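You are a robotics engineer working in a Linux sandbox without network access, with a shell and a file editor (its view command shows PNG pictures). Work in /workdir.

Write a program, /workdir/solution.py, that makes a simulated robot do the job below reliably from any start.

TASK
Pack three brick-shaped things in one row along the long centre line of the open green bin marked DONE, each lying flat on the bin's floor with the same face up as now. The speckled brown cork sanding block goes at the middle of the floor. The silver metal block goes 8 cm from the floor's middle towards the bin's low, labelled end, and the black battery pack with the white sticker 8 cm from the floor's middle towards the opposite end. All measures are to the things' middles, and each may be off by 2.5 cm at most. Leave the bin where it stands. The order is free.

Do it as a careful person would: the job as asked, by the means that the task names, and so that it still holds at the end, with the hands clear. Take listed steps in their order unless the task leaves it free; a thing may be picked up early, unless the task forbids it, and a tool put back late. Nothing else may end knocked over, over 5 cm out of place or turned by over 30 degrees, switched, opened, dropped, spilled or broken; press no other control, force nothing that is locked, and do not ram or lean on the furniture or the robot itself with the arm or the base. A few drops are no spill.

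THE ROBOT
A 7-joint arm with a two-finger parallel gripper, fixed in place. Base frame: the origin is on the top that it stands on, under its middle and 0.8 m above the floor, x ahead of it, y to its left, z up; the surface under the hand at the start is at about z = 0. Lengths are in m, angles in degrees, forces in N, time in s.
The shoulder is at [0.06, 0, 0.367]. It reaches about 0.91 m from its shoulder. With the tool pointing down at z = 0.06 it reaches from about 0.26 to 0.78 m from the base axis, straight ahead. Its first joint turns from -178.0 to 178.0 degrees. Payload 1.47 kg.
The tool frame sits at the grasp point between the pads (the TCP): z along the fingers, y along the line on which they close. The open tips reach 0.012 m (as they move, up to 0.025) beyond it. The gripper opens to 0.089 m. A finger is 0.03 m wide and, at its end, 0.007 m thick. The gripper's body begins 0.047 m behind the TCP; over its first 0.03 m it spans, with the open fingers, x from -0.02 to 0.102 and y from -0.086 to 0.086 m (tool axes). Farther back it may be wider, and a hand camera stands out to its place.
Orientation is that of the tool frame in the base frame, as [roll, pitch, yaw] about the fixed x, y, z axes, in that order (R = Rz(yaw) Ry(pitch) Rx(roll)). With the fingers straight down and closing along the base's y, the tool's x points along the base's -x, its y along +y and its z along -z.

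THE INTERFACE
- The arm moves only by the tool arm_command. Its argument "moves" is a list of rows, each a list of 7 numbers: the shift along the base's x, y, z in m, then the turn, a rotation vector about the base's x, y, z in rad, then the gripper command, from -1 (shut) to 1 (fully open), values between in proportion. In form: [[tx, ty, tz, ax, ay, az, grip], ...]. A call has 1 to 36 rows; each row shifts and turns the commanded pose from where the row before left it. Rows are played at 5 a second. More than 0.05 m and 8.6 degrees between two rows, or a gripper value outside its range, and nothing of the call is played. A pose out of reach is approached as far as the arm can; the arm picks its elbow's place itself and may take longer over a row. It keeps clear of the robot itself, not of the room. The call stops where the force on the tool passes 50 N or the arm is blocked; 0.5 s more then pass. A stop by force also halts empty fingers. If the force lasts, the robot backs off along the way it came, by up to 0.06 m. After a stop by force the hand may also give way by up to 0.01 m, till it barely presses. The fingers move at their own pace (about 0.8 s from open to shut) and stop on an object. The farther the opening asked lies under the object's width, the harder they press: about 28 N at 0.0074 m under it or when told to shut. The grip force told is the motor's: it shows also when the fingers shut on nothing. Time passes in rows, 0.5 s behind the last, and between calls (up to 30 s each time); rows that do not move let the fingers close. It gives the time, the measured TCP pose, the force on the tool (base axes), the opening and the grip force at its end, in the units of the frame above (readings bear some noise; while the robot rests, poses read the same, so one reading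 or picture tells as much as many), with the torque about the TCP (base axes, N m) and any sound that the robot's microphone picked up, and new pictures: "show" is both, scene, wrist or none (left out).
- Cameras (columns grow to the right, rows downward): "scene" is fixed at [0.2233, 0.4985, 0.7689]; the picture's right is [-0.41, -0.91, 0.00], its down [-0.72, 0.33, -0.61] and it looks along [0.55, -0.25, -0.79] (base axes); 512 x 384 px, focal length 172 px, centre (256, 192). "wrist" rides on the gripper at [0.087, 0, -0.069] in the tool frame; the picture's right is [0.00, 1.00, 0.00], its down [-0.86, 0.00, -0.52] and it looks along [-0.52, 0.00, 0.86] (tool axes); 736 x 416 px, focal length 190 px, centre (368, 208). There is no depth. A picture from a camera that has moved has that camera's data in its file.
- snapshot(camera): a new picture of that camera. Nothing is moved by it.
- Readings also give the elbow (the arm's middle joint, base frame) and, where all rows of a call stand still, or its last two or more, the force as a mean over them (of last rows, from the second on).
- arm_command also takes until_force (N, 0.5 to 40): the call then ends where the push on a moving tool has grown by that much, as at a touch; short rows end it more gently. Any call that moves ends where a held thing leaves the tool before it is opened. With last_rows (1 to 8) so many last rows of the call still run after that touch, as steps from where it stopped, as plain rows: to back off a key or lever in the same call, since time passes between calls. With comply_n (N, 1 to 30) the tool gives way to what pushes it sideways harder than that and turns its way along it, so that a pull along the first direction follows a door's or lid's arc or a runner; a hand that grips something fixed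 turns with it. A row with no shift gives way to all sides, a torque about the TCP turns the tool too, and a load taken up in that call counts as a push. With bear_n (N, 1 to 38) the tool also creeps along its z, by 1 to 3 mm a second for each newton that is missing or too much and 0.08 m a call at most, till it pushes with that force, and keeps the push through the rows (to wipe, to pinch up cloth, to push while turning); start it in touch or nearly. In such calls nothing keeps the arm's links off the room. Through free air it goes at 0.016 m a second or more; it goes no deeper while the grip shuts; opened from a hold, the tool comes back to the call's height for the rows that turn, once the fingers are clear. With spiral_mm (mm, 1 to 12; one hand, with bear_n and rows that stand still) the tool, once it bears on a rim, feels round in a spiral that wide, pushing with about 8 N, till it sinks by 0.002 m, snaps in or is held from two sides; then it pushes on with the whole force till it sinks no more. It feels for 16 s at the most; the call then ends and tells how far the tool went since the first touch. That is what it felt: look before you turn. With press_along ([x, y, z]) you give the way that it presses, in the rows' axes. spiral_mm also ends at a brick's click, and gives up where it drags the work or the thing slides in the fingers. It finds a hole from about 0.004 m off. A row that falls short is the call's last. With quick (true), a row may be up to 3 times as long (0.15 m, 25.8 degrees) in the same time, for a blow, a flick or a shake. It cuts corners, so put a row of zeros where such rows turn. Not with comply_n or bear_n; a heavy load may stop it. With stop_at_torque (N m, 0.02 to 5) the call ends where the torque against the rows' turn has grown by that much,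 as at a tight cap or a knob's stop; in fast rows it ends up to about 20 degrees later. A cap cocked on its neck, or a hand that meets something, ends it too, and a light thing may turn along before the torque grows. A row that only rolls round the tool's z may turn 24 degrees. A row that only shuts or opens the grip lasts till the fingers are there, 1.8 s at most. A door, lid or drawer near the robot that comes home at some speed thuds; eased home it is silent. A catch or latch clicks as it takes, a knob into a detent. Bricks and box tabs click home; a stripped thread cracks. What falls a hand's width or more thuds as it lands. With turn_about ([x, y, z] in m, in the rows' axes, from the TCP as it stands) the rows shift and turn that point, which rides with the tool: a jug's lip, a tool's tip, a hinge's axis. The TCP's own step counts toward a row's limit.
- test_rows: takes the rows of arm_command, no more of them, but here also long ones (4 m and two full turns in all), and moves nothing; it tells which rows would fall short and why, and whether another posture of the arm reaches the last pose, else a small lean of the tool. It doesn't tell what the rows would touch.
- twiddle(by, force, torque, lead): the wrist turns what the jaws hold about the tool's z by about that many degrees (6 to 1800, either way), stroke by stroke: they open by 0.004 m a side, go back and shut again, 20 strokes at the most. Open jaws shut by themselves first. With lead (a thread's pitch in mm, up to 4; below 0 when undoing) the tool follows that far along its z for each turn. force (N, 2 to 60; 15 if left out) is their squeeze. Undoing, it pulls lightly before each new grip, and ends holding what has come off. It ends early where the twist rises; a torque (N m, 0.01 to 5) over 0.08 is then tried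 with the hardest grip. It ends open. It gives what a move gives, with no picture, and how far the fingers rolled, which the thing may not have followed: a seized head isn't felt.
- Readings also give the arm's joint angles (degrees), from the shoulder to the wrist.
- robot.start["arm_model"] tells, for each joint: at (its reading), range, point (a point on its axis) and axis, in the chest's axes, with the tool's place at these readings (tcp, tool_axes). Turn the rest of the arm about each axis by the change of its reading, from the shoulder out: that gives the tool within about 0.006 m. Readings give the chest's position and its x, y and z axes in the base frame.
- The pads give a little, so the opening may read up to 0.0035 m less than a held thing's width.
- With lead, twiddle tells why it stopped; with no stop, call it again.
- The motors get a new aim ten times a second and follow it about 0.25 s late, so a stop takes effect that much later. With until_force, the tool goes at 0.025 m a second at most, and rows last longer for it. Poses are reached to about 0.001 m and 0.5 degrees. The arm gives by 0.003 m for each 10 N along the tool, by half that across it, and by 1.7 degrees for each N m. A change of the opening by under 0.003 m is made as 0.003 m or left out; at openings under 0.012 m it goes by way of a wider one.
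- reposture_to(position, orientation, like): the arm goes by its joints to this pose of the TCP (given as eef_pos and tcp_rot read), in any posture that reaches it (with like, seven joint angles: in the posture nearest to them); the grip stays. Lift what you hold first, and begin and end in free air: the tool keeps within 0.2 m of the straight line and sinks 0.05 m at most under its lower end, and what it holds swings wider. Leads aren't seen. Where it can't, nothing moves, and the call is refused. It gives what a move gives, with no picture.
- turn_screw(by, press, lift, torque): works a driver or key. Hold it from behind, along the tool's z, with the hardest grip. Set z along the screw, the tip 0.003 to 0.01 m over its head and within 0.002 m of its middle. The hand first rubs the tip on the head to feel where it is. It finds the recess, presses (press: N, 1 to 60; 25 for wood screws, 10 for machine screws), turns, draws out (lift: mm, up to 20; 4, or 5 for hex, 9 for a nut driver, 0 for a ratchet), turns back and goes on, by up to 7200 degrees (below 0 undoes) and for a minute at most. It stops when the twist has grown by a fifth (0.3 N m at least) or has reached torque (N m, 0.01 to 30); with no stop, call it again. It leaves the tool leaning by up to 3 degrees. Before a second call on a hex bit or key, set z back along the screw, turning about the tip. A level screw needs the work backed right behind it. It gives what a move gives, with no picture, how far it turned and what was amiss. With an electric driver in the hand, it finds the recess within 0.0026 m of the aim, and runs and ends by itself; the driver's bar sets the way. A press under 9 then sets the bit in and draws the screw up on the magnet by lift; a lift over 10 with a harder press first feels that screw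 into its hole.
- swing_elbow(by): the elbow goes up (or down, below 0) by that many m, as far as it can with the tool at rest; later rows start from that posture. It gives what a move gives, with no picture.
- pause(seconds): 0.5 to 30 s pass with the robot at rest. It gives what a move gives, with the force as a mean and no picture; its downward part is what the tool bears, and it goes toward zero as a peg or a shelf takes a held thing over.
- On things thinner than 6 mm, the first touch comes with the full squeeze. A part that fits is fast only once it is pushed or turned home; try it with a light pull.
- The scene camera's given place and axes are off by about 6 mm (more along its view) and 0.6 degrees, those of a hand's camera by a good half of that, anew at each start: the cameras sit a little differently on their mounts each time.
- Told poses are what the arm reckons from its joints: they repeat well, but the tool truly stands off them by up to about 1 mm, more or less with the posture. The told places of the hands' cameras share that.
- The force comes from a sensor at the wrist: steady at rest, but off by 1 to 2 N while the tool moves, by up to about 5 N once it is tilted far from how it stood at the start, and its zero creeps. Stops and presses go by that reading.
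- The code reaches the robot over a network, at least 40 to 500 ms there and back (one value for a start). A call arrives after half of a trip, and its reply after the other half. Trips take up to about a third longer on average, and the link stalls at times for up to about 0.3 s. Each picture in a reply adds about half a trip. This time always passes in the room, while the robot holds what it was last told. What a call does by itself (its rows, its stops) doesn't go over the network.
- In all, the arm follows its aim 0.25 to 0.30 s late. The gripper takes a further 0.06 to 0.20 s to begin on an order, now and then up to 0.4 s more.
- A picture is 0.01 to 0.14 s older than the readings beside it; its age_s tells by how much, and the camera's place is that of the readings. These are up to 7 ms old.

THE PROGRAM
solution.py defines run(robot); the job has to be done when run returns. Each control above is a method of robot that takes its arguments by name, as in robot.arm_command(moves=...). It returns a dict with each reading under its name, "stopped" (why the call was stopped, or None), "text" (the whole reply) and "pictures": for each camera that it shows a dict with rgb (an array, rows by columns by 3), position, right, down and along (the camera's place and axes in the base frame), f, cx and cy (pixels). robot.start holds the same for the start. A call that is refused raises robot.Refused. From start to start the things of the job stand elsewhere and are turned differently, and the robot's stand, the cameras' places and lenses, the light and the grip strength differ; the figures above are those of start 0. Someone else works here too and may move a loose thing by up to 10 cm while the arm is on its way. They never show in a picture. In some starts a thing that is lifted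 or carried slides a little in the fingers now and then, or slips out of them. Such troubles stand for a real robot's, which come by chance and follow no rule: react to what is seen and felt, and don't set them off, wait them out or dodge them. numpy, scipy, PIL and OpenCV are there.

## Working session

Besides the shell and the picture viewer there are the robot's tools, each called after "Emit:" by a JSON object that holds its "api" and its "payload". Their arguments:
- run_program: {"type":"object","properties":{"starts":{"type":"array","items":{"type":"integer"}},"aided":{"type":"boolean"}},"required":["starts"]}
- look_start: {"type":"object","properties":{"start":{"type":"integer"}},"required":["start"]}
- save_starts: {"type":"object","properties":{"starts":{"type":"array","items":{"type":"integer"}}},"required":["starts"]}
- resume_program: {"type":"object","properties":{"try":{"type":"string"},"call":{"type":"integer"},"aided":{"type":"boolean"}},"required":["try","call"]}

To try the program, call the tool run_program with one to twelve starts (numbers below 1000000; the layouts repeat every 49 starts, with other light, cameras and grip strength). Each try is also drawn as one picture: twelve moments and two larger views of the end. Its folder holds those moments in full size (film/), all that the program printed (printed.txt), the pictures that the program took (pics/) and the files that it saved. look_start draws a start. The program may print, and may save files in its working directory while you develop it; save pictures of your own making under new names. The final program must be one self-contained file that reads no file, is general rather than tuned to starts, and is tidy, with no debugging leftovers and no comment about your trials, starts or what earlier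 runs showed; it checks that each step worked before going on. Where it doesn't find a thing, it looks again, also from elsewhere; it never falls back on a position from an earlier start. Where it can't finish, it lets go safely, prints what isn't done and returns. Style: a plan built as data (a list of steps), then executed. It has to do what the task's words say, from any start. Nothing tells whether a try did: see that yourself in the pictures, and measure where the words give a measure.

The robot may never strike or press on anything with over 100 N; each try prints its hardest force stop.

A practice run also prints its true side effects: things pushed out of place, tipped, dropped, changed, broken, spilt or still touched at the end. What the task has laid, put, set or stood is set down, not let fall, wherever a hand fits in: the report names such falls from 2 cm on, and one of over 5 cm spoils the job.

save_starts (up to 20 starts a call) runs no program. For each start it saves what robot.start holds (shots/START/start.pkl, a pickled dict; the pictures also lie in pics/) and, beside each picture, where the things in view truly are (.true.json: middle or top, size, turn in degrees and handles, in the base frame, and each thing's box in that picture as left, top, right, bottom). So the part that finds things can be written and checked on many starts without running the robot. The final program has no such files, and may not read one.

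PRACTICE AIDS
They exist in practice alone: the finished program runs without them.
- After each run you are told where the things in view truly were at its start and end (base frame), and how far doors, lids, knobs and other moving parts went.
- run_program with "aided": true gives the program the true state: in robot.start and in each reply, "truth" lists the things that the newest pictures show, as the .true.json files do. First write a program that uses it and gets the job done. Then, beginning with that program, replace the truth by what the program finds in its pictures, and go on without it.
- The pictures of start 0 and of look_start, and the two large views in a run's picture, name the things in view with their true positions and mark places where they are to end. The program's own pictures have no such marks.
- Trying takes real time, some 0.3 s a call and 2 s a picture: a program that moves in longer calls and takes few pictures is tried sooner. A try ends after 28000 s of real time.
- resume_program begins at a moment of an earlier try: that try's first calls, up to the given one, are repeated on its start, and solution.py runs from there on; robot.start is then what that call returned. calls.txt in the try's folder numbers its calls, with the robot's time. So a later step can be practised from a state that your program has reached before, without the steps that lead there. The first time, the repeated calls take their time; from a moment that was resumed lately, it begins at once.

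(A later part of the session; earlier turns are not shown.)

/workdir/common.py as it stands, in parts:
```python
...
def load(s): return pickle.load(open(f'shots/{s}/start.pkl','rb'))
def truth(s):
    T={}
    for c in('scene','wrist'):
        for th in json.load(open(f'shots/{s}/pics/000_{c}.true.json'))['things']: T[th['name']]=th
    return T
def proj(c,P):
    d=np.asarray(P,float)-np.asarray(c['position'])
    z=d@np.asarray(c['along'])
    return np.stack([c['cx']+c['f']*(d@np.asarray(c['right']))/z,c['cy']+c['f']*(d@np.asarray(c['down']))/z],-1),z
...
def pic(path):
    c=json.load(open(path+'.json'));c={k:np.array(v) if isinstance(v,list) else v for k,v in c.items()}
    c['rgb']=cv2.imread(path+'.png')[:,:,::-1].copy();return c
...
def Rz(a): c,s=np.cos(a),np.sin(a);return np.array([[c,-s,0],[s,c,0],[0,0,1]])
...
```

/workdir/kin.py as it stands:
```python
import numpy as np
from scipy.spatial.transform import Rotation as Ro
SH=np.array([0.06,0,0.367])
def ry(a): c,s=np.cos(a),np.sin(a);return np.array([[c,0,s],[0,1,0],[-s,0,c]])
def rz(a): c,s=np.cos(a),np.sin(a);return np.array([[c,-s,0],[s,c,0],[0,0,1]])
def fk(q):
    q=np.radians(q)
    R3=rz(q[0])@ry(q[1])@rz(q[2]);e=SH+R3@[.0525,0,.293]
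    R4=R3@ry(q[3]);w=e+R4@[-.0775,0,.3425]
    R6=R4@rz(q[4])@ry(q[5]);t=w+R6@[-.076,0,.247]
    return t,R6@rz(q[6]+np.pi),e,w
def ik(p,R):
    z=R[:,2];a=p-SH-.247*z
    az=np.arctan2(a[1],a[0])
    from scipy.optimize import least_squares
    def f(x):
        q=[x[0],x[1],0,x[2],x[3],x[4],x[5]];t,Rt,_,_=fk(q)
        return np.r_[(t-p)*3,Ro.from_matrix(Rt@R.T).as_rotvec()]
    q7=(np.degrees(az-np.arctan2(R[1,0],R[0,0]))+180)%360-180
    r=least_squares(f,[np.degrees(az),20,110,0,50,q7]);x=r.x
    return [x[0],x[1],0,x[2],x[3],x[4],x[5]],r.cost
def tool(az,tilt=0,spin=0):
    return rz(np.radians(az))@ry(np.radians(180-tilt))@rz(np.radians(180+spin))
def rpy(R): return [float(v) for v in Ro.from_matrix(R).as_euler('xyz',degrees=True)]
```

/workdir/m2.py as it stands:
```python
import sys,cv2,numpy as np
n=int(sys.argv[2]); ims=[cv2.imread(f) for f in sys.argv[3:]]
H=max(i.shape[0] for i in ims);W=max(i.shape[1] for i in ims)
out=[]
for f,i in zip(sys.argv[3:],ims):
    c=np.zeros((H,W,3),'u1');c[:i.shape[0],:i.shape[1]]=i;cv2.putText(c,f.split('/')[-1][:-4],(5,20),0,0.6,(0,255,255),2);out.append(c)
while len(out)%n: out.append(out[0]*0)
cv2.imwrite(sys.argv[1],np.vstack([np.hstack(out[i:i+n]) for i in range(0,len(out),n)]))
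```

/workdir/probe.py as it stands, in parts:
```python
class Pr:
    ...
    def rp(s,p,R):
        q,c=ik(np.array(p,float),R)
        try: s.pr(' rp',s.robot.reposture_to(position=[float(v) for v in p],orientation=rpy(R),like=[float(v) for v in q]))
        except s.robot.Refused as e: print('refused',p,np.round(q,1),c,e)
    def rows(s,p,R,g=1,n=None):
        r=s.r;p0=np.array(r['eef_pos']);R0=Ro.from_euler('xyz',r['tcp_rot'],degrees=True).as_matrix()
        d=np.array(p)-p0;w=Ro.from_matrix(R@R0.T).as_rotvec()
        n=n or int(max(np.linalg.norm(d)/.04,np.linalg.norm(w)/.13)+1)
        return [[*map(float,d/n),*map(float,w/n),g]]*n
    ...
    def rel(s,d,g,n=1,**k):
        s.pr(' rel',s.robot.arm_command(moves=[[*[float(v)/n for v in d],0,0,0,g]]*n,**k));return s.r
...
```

Emit:
{"api": "run_program", "payload": {"starts": [20], "aided": true}}

```text
start 20: the program ran to its end; ended at 43 s after 37 calls; force stops 0; side effects: none; picture: runs/006_start20/film.png
truly, at the start (base frame, m): sanding block middle [0.892, 0.123, 0.015], turned 90.0 degrees; riveted parts bin top [0.383, -0.017, 0.004], turned -159.0 degrees; hinge block middle [0.668, 0.204, 0.011], turned 0.0 degrees; battery pack middle [0.3, 0.239, 0.023], turned -100.0 degrees; parts bin middle [0.383, -0.017, 0.045], turned -159.0 degrees; air cell middle [0.52, -0.248, 0.017]; air cell middle [0.321, -0.248, 0.017]; air cell middle [0.72, -0.248, 0.017]
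truly, at the end (base frame, m): sanding block middle [0.889, 0.123, 0.015], turned 90.0 degrees; riveted parts bin top [0.383, -0.017, 0.004], turned -159.0 degrees; hinge block middle [0.668, 0.204, 0.011], turned 0.0 degrees; battery pack middle [0.3, 0.239, 0.023], turned -100.0 degrees; upholstery bench first drawer middle [0.62, 0.163, -0.124], slid to 0.011 (shut 0.0, open 0.331); air cell middle [0.72, -0.248, 0.017]; air cell middle [0.92, -0.248, 0.017]; parts bin middle [0.383, -0.017, 0.045], turned -159.0 degrees
truly, parts that move: upholstery bench first drawer slides from 0 (shut) to 331 (open) mm: 11 at the start, 11 to 11 on the way, 11 at the end
] F [-6.3, 0.6, 7.2] w 0.0 21.3 
 rel 11.7 [0.6169, 0.05, 0.1412] [-180.0, 0.0, 0.1] F [-0.3, -0.3, 0.0] w 0.0 21.5 
 lin 13.8 [0.8328, 0.1142, 0.1213] [-179.9, -45.0, 8.2] F [0.0, 0.0, 0.6] w 0.0 20.7 
 lin 15.0 [0.8858, 0.1213, 0.07] [179.6, -47.8, 8.7] F [-0.2, 0.4, -0.3] w 0.0 20.8 
 lin 16.5 [0.8862, 0.122, 0.0573] [-179.9, -48.3, 8.3] F [0.2, 0.2, 1.1] w 0.0 22.3 stopped in row 1: the force on the tool changed by as much a
 rel 17.3 [0.8867, 0.122, 0.0572] [-179.9, -48.4, 8.3] F [-2.3, -0.3, 4.1] w 0.0 21.9 
 rel 18.3 [0.8827, 0.1211, 0.0571] [-179.9, -48.6, 8.3] F [1.4, 0.6, 2.6] w 0.0 22.0 
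 rel 19.4 [0.8783, 0.12, 0.0571] [-179.9, -48.6, 8.3] F [1.4, 0.1, 3.1] w 0.0 21.8 
 rel 20.4 [0.8729, 0.1192, 0.0571] [-179.9, -48.6, 8.3] F [1.7, 0.1, 3.0] w 0.0 21.6 
   == [([0.892, 0.123, 0.015], 90.0, 0)]
 rel 21.4 [0.8729, 0.1192, 0.0571] [-179.8, -48.7, 8.3] F [-4.2, -0.4, 9.1] w 0.0 21.7 
 rel 22.4 [0.8698, 0.1189, 0.0569] [-179.9, -49.2, 8.3] F [3.5, 0.4, 6.2] w 0.0 21.7 
 rel 23.4 [0.8653, 0.1183, 0.0578] [-179.8, -49.3, 8.3] F [3.4, 0.8, 7.0] w 0.0 22.2 
   == [([0.891, 0.123, 0.017], 90.0, 4)]
 lin 24.7 [0.8272, 0.1133, 0.0907] [179.9, -44.0, 8.4] F [0.0, 0.1, 0.2] w 0.0 21.3 
 lin 28.1 [0.8321, 0.1138, 0.1] [-135.0, 0.1, -90.1] F [0.1, -0.1, 0.0] w 0.028 0.1 
 lin 29.3 [0.8505, 0.1226, 0.0602] [-135.0, -0.1, -89.9] F [-0.4, 0.0, -0.2] w 0.028 0.0 
 lin 31.2 [0.8516, 0.1227, 0.0366] [-134.9, 0.0, -90.0] F [-0.2, -0.2, 0.9] w 0.028 0.1 stopped in row 1: the force on the tool changed by as much a
   == [([0.891, 0.123, 0.015], 90.0, 0)]
 rel 32.2 [0.8515, 0.1232, 0.0364] [-134.8, 0.0, -90.0] F [-0.6, -0.4, 2.7] w 0.0284 0.4 
 rel 33.2 [0.8467, 0.1237, 0.0362] [-134.7, 0.0, -90.0] F [1.5, -0.2, 2.4] w 0.0284 1.6 
 rel 34.3 [0.8421, 0.1232, 0.0366] [-134.7, 0.0, -90.0] F [1.3, 0.0, 2.5] w 0.0284 1.4 
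 rel 35.3 [0.8374, 0.1231, 0.0373] [-134.6, 0.0, -90.0] F [1.2, -0.6, 3.6] w 0.0284 1.8 
   == [([0.887, 0.123, 0.02], 90.0, 9)]
 rel 37.9 [0.8394, 0.1239, 0.0462] [-133.7, 0.0, -89.9] F [0.2, -0.4, 1.6] w 0.0 23.1 stopped in row 3: the held thing left the tool; the commande
   == [([0.889, 0.123, 0.017], 90.0, 4)]
 rel 39.5 [0.8091, 0.1232, 0.0451] [-133.8, -0.1, -89.9] F [-0.3, 0.0, 0.0] w 0.0 22.5 
   == [([0.889, 0.123, 0.015], 90.0, 0)]
 rel 41.2 [0.8091, 0.1244, 0.0455] [-133.8, 0.0, -89.9] F [0.0, -0.2, -0.1] w 0.028 0.1 
 rel 42.6 [0.7887, 0.1242, 0.1053] [-133.8, 0.0, -89.9] F [-0.1, 0.0, -0.1] w 0.028 0.0 
   == [([0.889, 0.123, 0.015], 90.0, 0)]
```

```bash
cd /workdir; D=$(ls -d runs/* | tail -1); head -22 $D/printed.txt; python3 m2.py v/b.png 2 $(ls $D/pics/*wrist.png | tail -5 | head -4)
```

```text
 rp 3.1 [0.6, 0.0497, 0.1998] [-179.9, 0.2, 0.2] F [0.0, -0.1, -0.1] w 0.0888 0.0 
 lin 4.7 [0.5996, 0.0508, 0.0398] [-180.0, -0.3, -0.4] F [0.0, -0.1, 0.0] w 0.0 20.9 
 lin 6.4 [0.6001, 0.0496, 0.0242] [-180.0, -0.3, 0.1] F [-0.1, -0.1, 0.7] w 0.0 21.4 stopped in row 1: the force on the tool changed by as much a
 rel 7.2 [0.6001, 0.0496, 0.0242] [-180.0, -0.3, 0.1] F [-1.8, -0.3, 4.4] w 0.0 20.7 
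 rel 8.2 [0.6043, 0.0502, 0.0246] [180.0, 0.2, 0.1] F [-6.2, -0.6, 7.0] w 0.0 20.9 
 rel 9.3 [0.6105, 0.0502, 0.0244] [180.0, 0.1, 0.1] F [-6.4, -0.3, 7.2] w 0.0 20.8 
 rel 10.3 [0.6169, 0.0504, 0.0244] [-179.9, 0.1, 0.2] F [-6.3, 0.6, 7.2] w 0.0 21.3 
 rel 11.7 [0.6169, 0.05, 0.1412] [-180.0, 0.0, 0.1] F [-0.3, -0.3, 0.0] w 0.0 21.5 
 lin 13.8 [0.8328, 0.1142, 0.1213] [-179.9, -45.0, 8.2] F [0.0, 0.0, 0.6] w 0.0 20.7 
 lin 15.0 [0.8858, 0.1213, 0.07] [179.6, -47.8, 8.7] F [-0.2, 0.4, -0.3] w 0.0 20.8 
 lin 16.5 [0.8862, 0.122, 0.0573] [-179.9, -48.3, 8.3] F [0.2, 0.2, 1.1] w 0.0 22.3 stopped in row 1: the force on the tool changed by as much a
 rel 17.3 [0.8867, 0.122, 0.0572] [-179.9, -48.4, 8.3] F [-2.3, -0.3, 4.1] w 0.0 21.9 
 rel 18.3 [0.8827, 0.1211, 0.0571] [-179.9, -48.6, 8.3] F [1.4, 0.6, 2.6] w 0.0 22.0 
 rel 19.4 [0.8783, 0.12, 0.0571] [-179.9, -48.6, 8.3] F [1.4, 0.1, 3.1] w 0.0 21.8 
 rel 20.4 [0.8729, 0.1192, 0.0571] [-179.9, -48.6, 8.3] F [1.7, 0.1, 3.0] w 0.0 21.6 
   == [([0.892, 0.123, 0.015], 90.0, 0)]
 rel 21.4 [0.8729, 0.1192, 0.0571] [-179.8, -48.7, 8.3] F [-4.2, -0.4, 9.1] w 0.0 21.7 
 rel 22.4 [0.8698, 0.1189, 0.0569] [-179.9, -49.2, 8.3] F [3.5, 0.4, 6.2] w 0.0 21.7 
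 rel 23.4 [0.8653, 0.1183, 0.0578] [-179.8, -49.3, 8.3] F [3.4, 0.8, 7.0] w 0.0 22.2 
   == [([0.891, 0.123, 0.017], 90.0, 4)]
 lin 24.7 [0.8272, 0.1133, 0.0907] [179.9, -44.0, 8.4] F [0.0, 0.1, 0.2] w 0.0 21.3 
 lin 28.1 [0.8321, 0.1138, 0.1] [-135.0, 0.1, -90.1] F [0.1, -0.1, 0.0] w 0.028 0.1 
```

```bash
cd /workdir
cat kin.py probe.py > solution.py; cat >> solution.py <<'E'
import re,json
def run(robot):
    p=Pr(robot)
    c=robot.start['pictures']['scene']
    p.rp([.3,.35,.3],tool(50))
    for sp,gs in((90,(1,.68,.4,0,-1)),(0,(1,))):
        z=c['down']*.6+np.array([0,0,-.4]);z/=np.linalg.norm(z)
        y=c['right'];R=np.stack([np.cross(y,z),y,z],1)
        if sp==0: R=R@rz(np.pi/2)
        P=c['position']+c['along']*.27+z*.07
        p.rp(P,R)
        for g in gs: p.rel([0,0,0],g,3,show='both')
    out=[]
    for az,u in((0,[1,0,0]),(-90,[0,-1,0]),(90,[0,1,0])):
        u=np.array(u,float)
        p.rp(np.array([.06,0,.22])+.4*u,tool(az))
        for tilt in(0,-15,-30,-45,-60):
            for spin in(0,90,150):
                for g in((1,-1) if spin==90 else (1,)):
                    z=.04 if tilt>-35 or spin else .08
                    R=tool(az,tilt,spin);a=np.array([.06,0,z])+.36*u
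                    m=p.rows(a,R,g,1)+[[*map(float,-.3*u),0,0,0,g]]
                    t=robot.test_rows(moves=m)['text']
                    k=re.search(r'row (\d): (.*?); short by ([\d.]+) m and ([\d.]+)',t)
                    print(az,tilt,spin,g,z,k.group(1),k.group(2)[:40],'R=%.3f'%(.06+float(k.group(3))),k.group(4))
E
```

```text
(no output)
```

Emit:
{"api": "run_program", "payload": {"starts": [8]}}

```text
start 8: the program ran to its end; ended at 37 s after 72 calls; force stops 0; side effects: none; picture: runs/007_start8/film.png
truly, at the start (base frame, m): sanding block middle [0.774, 0.1, 0.015], turned 90.0 degrees; riveted parts bin top [0.371, 0.257, 0.004], turned -168.0 degrees; hinge block middle [0.594, 0.192, 0.011], turned 0.0 degrees; battery pack middle [0.083, 0.336, 0.023], turned -46.0 degrees; air cell middle [0.37, -0.198, 0.017]; air cell middle [0.57, -0.198, 0.017]; parts bin middle [0.371, 0.257, 0.045], turned -168.0 degrees; air cell middle [0.171, -0.198, 0.017]; air cell middle [0.77, -0.198, 0.017]
truly, at the end (base frame, m): sanding block middle [0.774, 0.1, 0.015], turned 90.0 degrees; riveted parts bin top [0.371, 0.257, 0.004], turned -168.0 degrees; hinge block middle [0.594, 0.192, 0.011], turned 0.0 degrees; battery pack middle [0.083, 0.336, 0.023], turned -46.0 degrees; parts bin middle [0.371, 0.257, 0.045], turned -168.0 degrees; polishing cloth middle [-0.233, 0.238, 0.001], its own corners [[-0.126, 0.309, 0.001], [-0.299, 0.344, 0.001], [-0.336, 0.171, 0.001], [-0.162, 0.135, 0.001]], 100% lying open
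truly, parts that move: upholstery bench first drawer slides from 0 (shut) to 331 (open) mm: 11 at the start, 11 to 11 on the way, 11 at the end
4 2 the arm would meet the robot's body R=0.140 0.0
-90 -15 90 1 0.04 2 the arm would meet the robot's body R=0.193 0.0
-90 -15 90 -1 0.04 2 the arm would meet the robot's body R=0.193 0.0
-90 -15 150 1 0.04 2 the arm would meet the robot's body R=0.165 0.0
-90 -30 0 1 0.04 2 the arm would meet the robot's body R=0.133 0.0
-90 -30 90 1 0.04 2 the arm would meet the robot's body R=0.183 0.0
-90 -30 90 -1 0.04 2 the arm would meet the robot's body R=0.183 0.0
-90 -30 150 1 0.04 2 the arm would meet the robot's body R=0.160 0.0
-90 -45 0 1 0.08 2 the arm would meet the robot's body R=0.152 0.0
-90 -45 90 1 0.04 2 the arm would meet the robot's body R=0.177 0.0
-90 -45 90 -1 0.04 2 the arm would meet the robot's body R=0.177 0.0
-90 -45 150 1 0.04 2 the arm would meet the robot's body R=0.158 0.0
-90 -60 0 1 0.08 2 the arm would meet the robot's body R=0.151 0.0
-90 -60 90 1 0.04 2 the arm would meet the robot's body R=0.168 0.0
-90 -60 90 -1 0.04 2 the arm would meet the robot's body R=0.168 0.0
-90 -60 150 1 0.04 2 the arm would meet the robot's body R=0.160 0.0
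 rp 35.4 [0.0596, 0.4001, 0.2197] [180.0, 0.1, 89.9] F [-0.1, 0.0, 0.3] w 0.0889 0.1 
90 0 0 1 0.04 2 the arm would meet the robot's body R=0.240 0.0
90 0 90 1 0.04 2 the arm would meet the robot's body R=0.302 0.0
90 0 90 -1 0.04 2 the arm would meet the robot's body R=0.302 0.0
90 0 150 1 0.04 2 the arm would meet the robot's body R=0.265 0.0
90 -15 0 1 0.04 2 the arm would meet the robot's body R=0.226 0.0
90 -15 90 1 0.04 2 the arm would meet the robot's body R=0.277 0.0
90 -15 90 -1 0.04 2 the arm would meet the robot's body R=0.277 0.0
90 -15 150 1 0.04 2 the arm would meet the robot's body R=0.250 0.0
90 -30 0 1 0.04 2 the arm would meet the robot's body R=0.219 0.0
90 -30 90 1 0.04 2 the arm would meet the robot's body R=0.269 0.0
90 -30 90 -1 0.04 2 the arm would meet the robot's body R=0.269 0.0
90 -30 150 1 0.04 2 the arm would meet the robot's body R=0.246 0.0
90 -45 0 1 0.08 2 the arm would meet the robot's body R=0.237 0.0
90 -45 90 1 0.04 2 the arm would meet the robot's body R=0.263 0.0
90 -45 90 -1 0.04 2 the arm would meet the robot's body R=0.263 0.0
90 -45 150 1 0.04 2 the arm would meet the robot's body R=0.245 0.0
90 -60 0 1 0.08 2 the arm would meet the robot's body R=0.236 0.0
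90 -60 90 1 0.04 2 the arm would meet the robot's body R=0.254 0.0
90 -60 90 -1 0.04 2 the arm would meet the robot's body R=0.254 0.0
90 -60 150 1 0.04 2 the arm would meet the robot's body R=0.247 0.0
```

```bash
cd /workdir; D=$(ls -d runs/* | tail -1); head -50 $D/printed.txt; ls $D/pics | grep scene.png | tr '\n' ' '
```

```text
 rp 4.0 [0.2998, 0.3505, 0.2999] [179.8, -0.1, 50.2] F [-0.3, -0.1, 0.3] w 0.0889 0.1 
 rp 7.3 [0.1179, 0.4797, 0.3733] [-179.9, 24.0, -68.0] F [0.2, 0.5, -0.4] w 0.0889 0.0 
 rel 8.5 [0.1188, 0.4796, 0.3733] [-179.9, 24.0, -67.9] F [0.0, 0.3, -0.3] w 0.0889 0.0 
 rel 10.2 [0.1188, 0.4796, 0.3733] [-179.9, 24.0, -67.9] F [0.3, 0.4, -0.2] w 0.0749 0.1 
 rel 11.9 [0.1188, 0.4796, 0.3732] [-179.9, 23.9, -67.9] F [0.3, 0.0, -0.7] w 0.0619 0.1 
 rel 13.6 [0.1188, 0.4796, 0.3732] [-179.9, 23.9, -67.9] F [0.1, 0.2, -0.3] w 0.0441 0.0 
 rel 15.5 [0.1188, 0.4796, 0.3732] [-179.9, 23.9, -67.9] F [0.2, 0.4, -0.3] w 0.0 16.3 
 rp 21.6 [0.1188, 0.4792, 0.3729] [156.0, 0.1, -157.9] F [-0.1, 0.3, 0.0] w 0.0 15.7 
 rel 23.7 [0.1188, 0.4793, 0.3729] [156.0, 0.1, -157.9] F [0.1, 0.3, -0.3] w 0.0889 0.2 
 rp 27.2 [0.4595, -0.0004, 0.2194] [179.9, 0.1, -0.1] F [0.0, 0.0, 0.2] w 0.0889 0.1 
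0 0 0 1 0.04 2 the arm would meet the robot's body R=0.140 0.0
0 0 90 1 0.04 2 the arm would meet the robot's body R=0.183 0.0
0 0 90 -1 0.04 2 the arm would meet the robot's body R=0.183 0.0
0 0 150 1 0.04 2 the arm would meet the robot's body R=0.185 0.0
0 -15 0 1 0.04 2 the arm would meet the robot's body R=0.123 0.0
0 -15 90 1 0.04 2 the arm would meet the robot's body R=0.151 0.0
0 -15 90 -1 0.04 2 the arm would meet the robot's body R=0.151 0.0
0 -15 150 1 0.04 2 the arm would meet the robot's body R=0.144 0.0
0 -30 0 1 0.04 2 the arm would meet the robot's body R=0.091 0.0
0 -30 90 1 0.04 2 the arm would meet the robot's body R=0.131 0.0
0 -30 90 -1 0.04 2 the arm would meet the robot's body R=0.131 0.0
0 -30 150 1 0.04 2 the arm would meet the robot's body R=0.117 0.0
0 -45 0 1 0.08 2 the arm would meet the robot's body R=0.099 0.0
0 -45 90 1 0.04 2 the arm would meet the robot's body R=0.124 0.0
0 -45 90 -1 0.04 2 the arm would meet the robot's body R=0.124 0.0
0 -45 150 1 0.04 2 the arm would meet the robot's body R=0.106 0.0
0 -60 0 1 0.08 2 the arm would meet the robot's body R=0.097 0.0
0 -60 90 1 0.04 2 the arm would meet the robot's body R=0.115 0.0
0 -60 90 -1 0.04 2 the arm would meet the robot's body R=0.115 0.0
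0 -60 150 1 0.04 2 the arm would meet the robot's body R=0.109 0.0
 rp 30.4 [0.3201, -0.3011, 0.2193] [179.8, 0.4, -48.9] F [-0.3, 0.1, 0.1] w 0.0889 0.0 the arm was blocked (hand on something outside); the command
-90 0 0 1 0.04 2 the arm would meet the robot's body R=0.154 0.0
-90 0 90 1 0.04 2 the arm would meet the robot's body R=0.215 0.0
-90 0 90 -1 0.04 2 the arm would meet the robot's body R=0.215 0.0
-90 0 150 1 0.04 2 the arm would meet the robot's body R=0.179 0.0
-90 -15 0 1 0.04 2 the arm would meet the robot's body R=0.140 0.0
-90 -15 90 1 0.04 2 the arm would meet the robot's body R=0.193 0.0
-90 -15 90 -1 0.04 2 the arm would meet the robot's body R=0.193 0.0
-90 -15 150 1 0.04 2 the arm would meet the robot's body R=0.165 0.0
-90 -30 0 1 0.04 2 the arm would meet the robot's body R=0.133 0.0
-90 -30 90 1 0.04 2 the arm would meet the robot's body R=0.183 0.0
-90 -30 90 -1 0.04 2 the arm would meet the robot's body R=0.183 0.0
-90 -30 150 1 0.04 2 the arm would meet the robot's body R=0.160 0.0
-90 -45 0 1 0.08 2 the arm would meet the robot's body R=0.152 0.0
-90 -45 90 1 0.04 2 the arm would meet the robot's body R=0.177 0.0
-90 -45 90 -1 0.04 2 the arm would meet the robot's body R=0.177 0.0
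-90 -45 150 1 0.04 2 the arm would meet the robot's body R=0.158 0.0
-90 -60 0 1 0.08 2 the arm would meet the robot's body R=0.151 0.0
-90 -60 90 1 0.04 2 the arm would meet the robot's body R=0.168 0.0
-90 -60 90 -1 0.04 2 the arm would meet the robot's body R=0.168 0.0
000_scene.png 004_scene.png 005_scene.png 006_scene.png 007_scene.png 008_scene.png 011_scene.png 
```

```bash
cd /workdir; cat > t.py <<'E'
from common import *
from scipy.spatial.transform import Rotation as Ro
D='runs/007_start8/pics/'
ims=[]
for n,rp in (('004',[-179.9,24,-67.9]),('006',[-179.9,24,-67.9]),('007',[-179.9,24,-67.9]),('008',[-179.9,24,-67.9]),('011',[156,.1,-157.9])):
    c=pic(D+n+'_scene');R=Ro.from_euler('xyz',rp,degrees=True).as_matrix();p=np.array([.1188,.4796,.3732])
    res=.0005
    a,b=np.meshgrid(np.arange(-.125,.125,res),np.arange(-.21,.04,res))
    ax=1 if n!='011' else 0
    P=p+a[...,None]*R[:,ax]+b[...,None]*R[:,2]
    uv,_=proj(c,P);im=cv2.remap(c['rgb'],uv[...,0].astype('f4')-.5,uv[...,1].astype('f4')-.5,cv2.INTER_CUBIC)[:,:,::-1].copy()
    im=(255*(im/255.)**.6).astype('u1')
    for v in np.arange(-.12,.121,.02): x=int((v+.125)/res);cv2.line(im,(x,0),(x,500),(0,0,255) if abs(v)<1e-3 else (0,200,200),1)
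    for v in np.arange(-.2,.041,.02): x=int((v+.21)/res);cv2.line(im,(0,x),(500,x),(0,0,255) if abs(v)<1e-3 else (0,200,200),1)
    ims.append(im[:500,:500])
    print(R.T@(c['position']-p))
ims.append(cv2.resize(cv2.imread(D+'004_scene.png'),(500,500)))
cv2.imwrite('v/a.png',np.vstack([np.hstack(ims[:3]),np.hstack(ims[3:])]))
E
python3 t.py
```

```text
[-0.25997203 -0.00060841 -0.1432431 ]
[-0.25997203 -0.00060841 -0.1432431 ]
[-0.25997203 -0.00060841 -0.1432431 ]
[-0.25997203 -0.00060841 -0.1432431 ]
[-0.00077135  0.25997163 -0.14324304]
```

View /workdir/v/a.png

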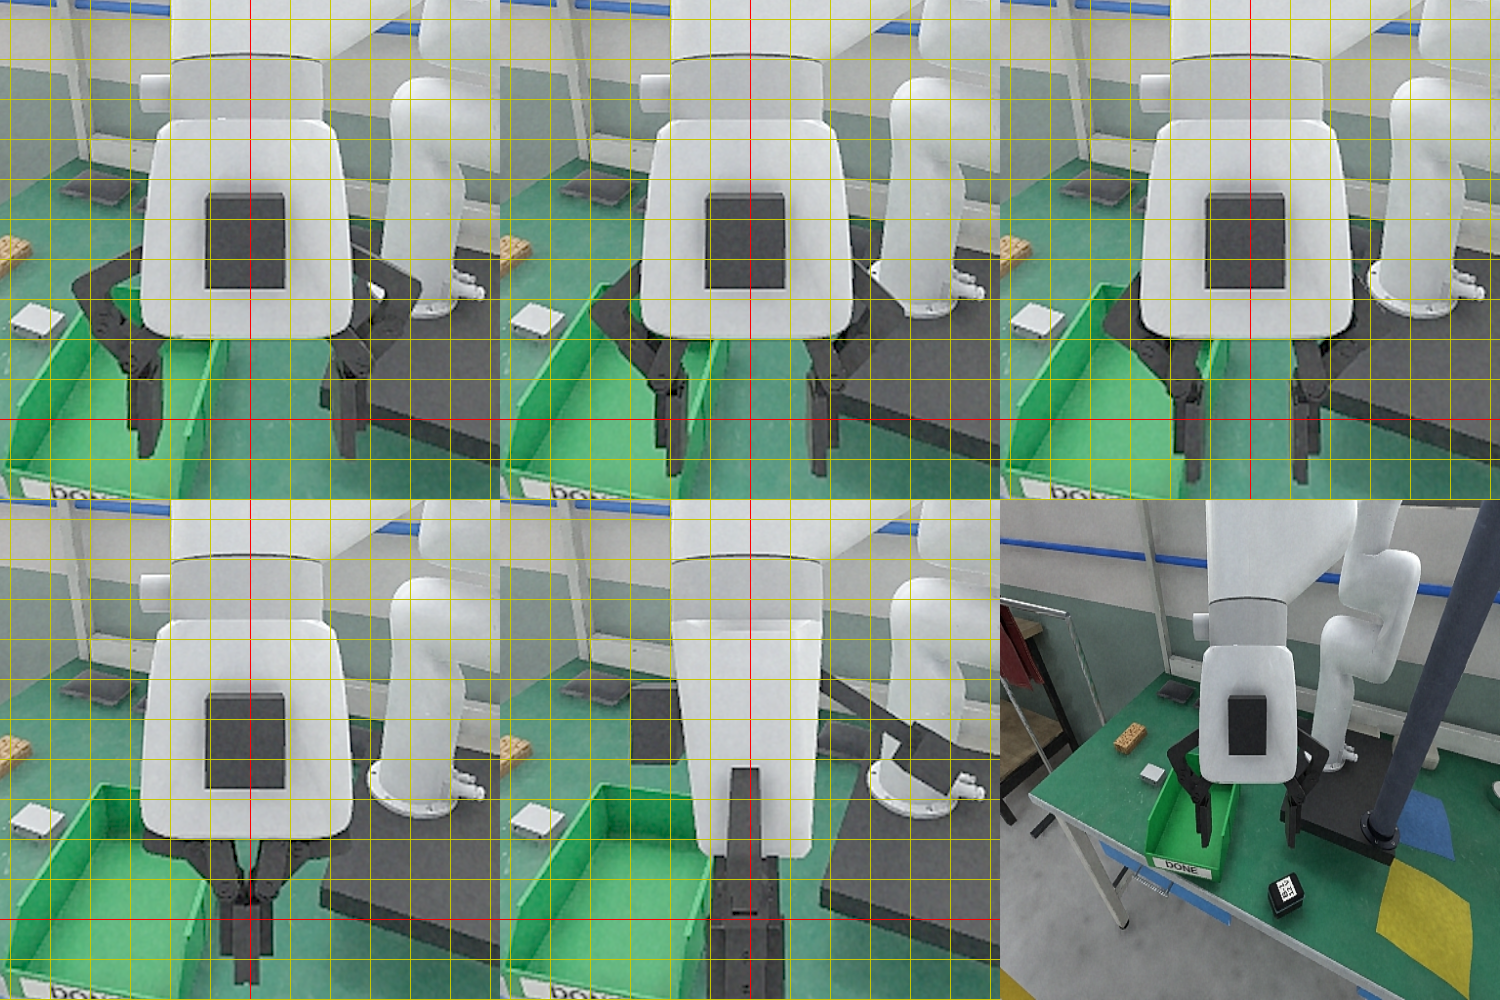

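```bash
cd /workdir
cat > t.py <<'E'
from common import *
import sys
def samp(c,P):
    uv,z=proj(c,P);H,W=c['rgb'].shape[:2]
    ok=(z>0)&(uv[:,0]>0)&(uv[:,0]<W-1)&(uv[:,1]>0)&(uv[:,1]<(H-1 if W==512 else 235))
    if ok.mean()<.9: return None
    return np.median(c['rgb'][uv[ok,1].astype(int),uv[ok,0].astype(int)],0)
g=np.array([[a,b,0] for a in np.linspace(-.25,.25,5) for b in np.linspace(-.25,.25,5)])
rows=[]
for s in range(60):
    d=load(s);T=truth(s)
    for cam in('scene','wrist'):
        c=d['pictures'][cam];im=c['rgb'].astype(float)
        hsv=cv2.cvtColor(c['rgb'],cv2.COLOR_RGB2HSV)
        m=(hsv[...,0]>66)&(hsv[...,0]<88)&(hsv[...,1]>90)&(hsv[...,2]>50)
        r={'mat':np.median(im[m],0) if m.sum()>500 else None}
        for n,k in(('sanding block','cork'),('hinge block','silver'),('parts bin','bin')):
            if n in T:
                t=T[n];P=g*t['size']@Rz(np.radians(t['yaw'])).T+t['centre'];P[:,2]=t['size'][2] if k!='bin' else .03
                r[k]=samp(c,P)
        rows.append((s,cam,r))
for s,cam,r in rows[:44]:
    print(s,cam,*[f"{k}={v.astype(int)}" for k,v in r.items() if v is not None])
im=np.full((900,900,3),255,'u1')
col=dict(mat=(200,100,0),cork=(0,120,255),silver=(100,100,100),bin=(0,200,0))
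for s,cam,r in rows:
    for k,v in r.items():
        if v is None: continue
        v=v+8
        x,y=np.log(v[0]/v[1]),np.log(v[2]/v[1])
        cv2.circle(im,(int(650+x*250),int(150-y*450)),3,col[k],-1 if cam=='scene' else 1)
cv2.line(im,(650,0),(650,900),0);cv2.line(im,(0,150),(900,150),0)
cv2.imwrite('v/a.png',im)
E
python3 t.py
```

```text
0 scene mat=[ 50 119  87] cork=[179 143  97] silver=[202 210 212] bin=[ 35 128  64]
0 wrist mat=[ 40 108  64] cork=[166 132  88] bin=[ 37 120  62]
1 scene mat=[ 54 104  76] cork=[176 133  87] silver=[193 187 183] bin=[ 38 133  63]
1 wrist mat=[ 54 106  77] silver=[181 175 169]
2 scene mat=[ 50 110  85] cork=[194 157 113] silver=[211 218 226] bin=[ 41 148  78]
2 wrist mat=[ 49 103  75] cork=[182 137  93] silver=[198 190 191] bin=[ 45 145  75]
3 scene mat=[54 97 69] cork=[124  86  49] silver=[159 150 140] bin=[ 38 104  50]
3 wrist mat=[ 54 116  85] cork=[142 110  73] bin=[ 49 125  72]
4 scene mat=[45 97 66] cork=[152 114  75] silver=[157 153 153]
4 wrist mat=[ 52 102  75] cork=[156 117  76] silver=[166 161 159]
5 scene mat=[ 56 114  87] cork=[178 136  95] silver=[193 189 192] bin=[ 48 127  70]
5 wrist mat=[35 86 55] bin=[33 98 52]
6 scene mat=[50 98 71] cork=[157 115  73] silver=[194 188 183] bin=[ 50 126  66]
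6 wrist mat=[41 86 63] bin=[ 50 117  66]
7 scene mat=[45 97 69] cork=[128  95  61] silver=[149 147 146] bin=[ 36 134  64]
7 wrist mat=[ 51 103  78]
8 scene mat=[ 48 104  79] cork=[177 146 104] silver=[187 192 196] bin=[ 44 142  75]
8 wrist mat=[44 99 77] silver=[187 193 202] bin=[ 48 146  82]
9 scene mat=[ 60 115  87] cork=[214 163 109] silver=[232 231 226] bin=[ 33 151  71]
9 wrist mat=[ 54 112  82] bin=[ 42 134  69]
10 scene mat=[ 53 103  80] cork=[156 123  86] silver=[182 178 180] bin=[ 44 112  62]
10 wrist mat=[ 54 115  86]
11 scene mat=[ 55 110  80] cork=[42 42 42] silver=[176 176 171] bin=[ 38 127  61]
11 wrist mat=[ 53 102  73] cork=[193 190 179] silver=[216 207 199] bin=[ 46 127  63]
12 scene mat=[ 61 120  89] cork=[171 130  85] silver=[195 195 190] bin=[ 42 130  64]
12 wrist mat=[ 50 104  72] bin=[ 45 139  70]
13 scene mat=[45 97 72] cork=[161 131  87] silver=[174 179 176] bin=[22 97 44]
13 wrist mat=[ 57 120  87] cork=[191 149  98] silver=[196 200 202]
14 scene mat=[ 60 127  90] cork=[204 162 108] silver=[211 212 206] bin=[ 49 161  80]
14 wrist mat=[ 61 124  89] silver=[207 207 204] bin=[ 50 142  74]
15 scene mat=[47 97 70] cork=[170 126  82] silver=[182 176 174] bin=[ 36 123  59]
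15 wrist mat=[47 96 72]
16 scene mat=[ 53 110  80] cork=[177 135  93] silver=[211 204 202] bin=[ 45 117  62]
16 wrist mat=[ 55 103  80] cork=[190 190 188] bin=[ 41 124  64]
17 scene mat=[34 75 52] cork=[124  97  61] silver=[147 150 142] bin=[18 74 34]
17 wrist mat=[ 45 104  73] bin=[ 39 118  63]
18 scene mat=[ 53 107  81] cork=[151 121  89] silver=[199 200 201] bin=[ 42 124  66]
18 wrist mat=[ 84 150 111] silver=[239 231 222] bin=[ 67 178  92]
19 scene mat=[ 55 112  81] cork=[183 142  89] silver=[195 192 186] bin=[ 37 145  68]
19 wrist mat=[38 98 58]
20 scene mat=[ 51 108  78] cork=[173 147 100] silver=[198 200 197] bin=[ 29 113  53]
20 wrist mat=[50 98 69] bin=[ 37 100  49]
21 scene mat=[ 55 112  85] cork=[147 113  77] silver=[194 193 201]
21 wrist mat=[ 49 101  79] cork=[149 117  81]
```

View /workdir/v/a.png

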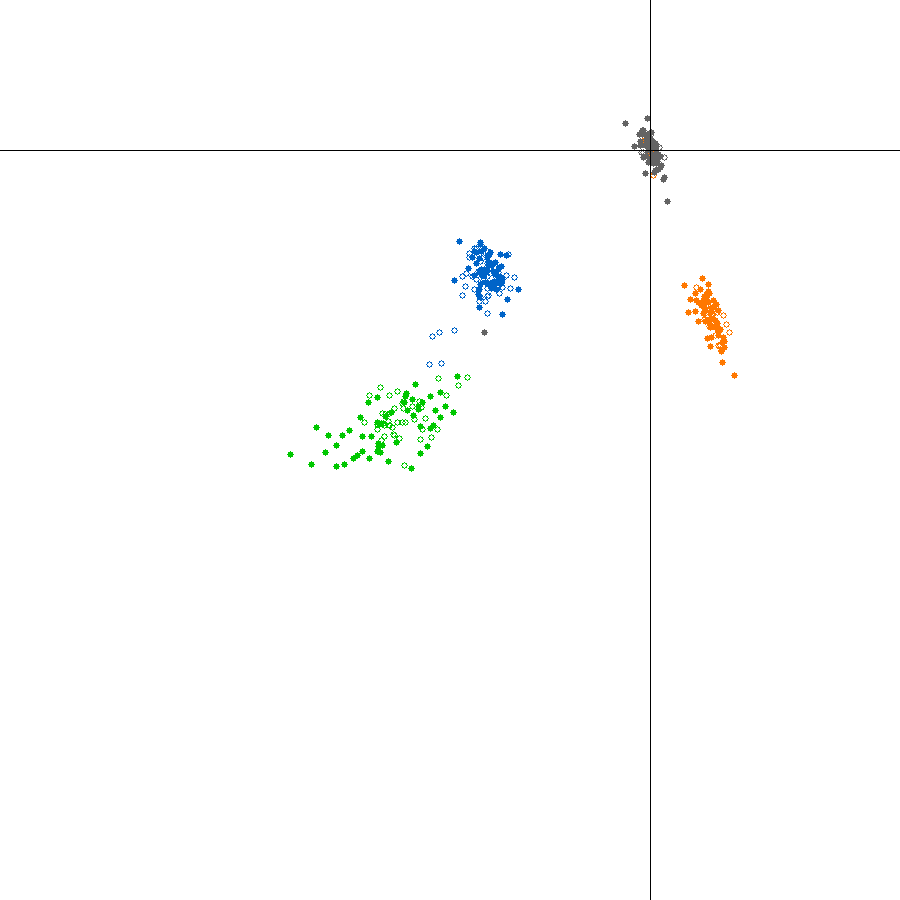

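```bash
cd /workdir; cat > t.py <<'E'
from common import *
def plane(c,o,ax,ay,ha,hb,res,step=.01):
    a,b=np.meshgrid(np.arange(-ha,ha,res),np.arange(hb,-hb,-res))
    uv,_=proj(c,np.array(o)+a[...,None]*ax+b[...,None]*ay)
    im=cv2.remap(c['rgb'],uv[...,0].astype('f4')-.5,uv[...,1].astype('f4')-.5,cv2.INTER_CUBIC)[:,:,::-1].copy()
    im=(255*(im/255.)**.7).astype('u1');o2=im.copy()
    for v in np.arange(-.3,.3,step):
        col=(0,0,255) if abs(v)<1e-4 else (0,255,255)
        x=int(round((v+ha)/res));cv2.line(o2,(x,0),(x,2000),col,1);x=int(round((hb-v)/res));cv2.line(o2,(0,x),(2000,x),col,1)
    return cv2.addWeighted(im,.7,o2,.3,0)
D='runs/004_start0/pics/'
R=Rz(np.radians(56));a=plane(pic(D+'024_wrist'),[.172,.385,.045],R[:,0],R[:,1],.05,.05,.00025)[:400,:400]
R=Rz(np.radians(-23));C=np.array([.312,.105,0])
b=plane(pic(D+'016_wrist'),C+R@[.096,-.08,.05],R[:,1],[0,0,1],.07,.07,.00035)[:400,:400]
c=plane(pic(D+'016_wrist'),C+R@[-.096,-.08,.05],R[:,1],[0,0,1],.07,.07,.00035)[:400,:400]
d=plane(pic(D+'009_wrist'),C+[0,0,.09],R[:,1],R[:,0],.15,.12,.0005,.02)[:480,:600]
R=Rz(np.radians(-168));e=plane(pic('runs/007_start8/pics/004_scene'),np.array([.371,.257,0])+R@[0,-.13,.02],R[:,0],[0,0,1],.12,.06,.0005)[:240,:480]
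f=cv2.resize(pic('runs/005_start20/pics/021_wrist')['rgb'][230:370,190:330,::-1],(480,480),interpolation=cv2.INTER_CUBIC);f=(255*(f/255.)**.6).astype('u1')
o=np.zeros((880,1560,3),'u1');o[:400,:400]=a;o[:400,400:800]=b;o[:400,800:1200]=c;o[400:,:600]=d;o[400:640,600:1080]=e;o[400:,1080:]=f
cv2.imwrite('v/a.png',o)
E
python3 t.py
```

```text
(no output)
```

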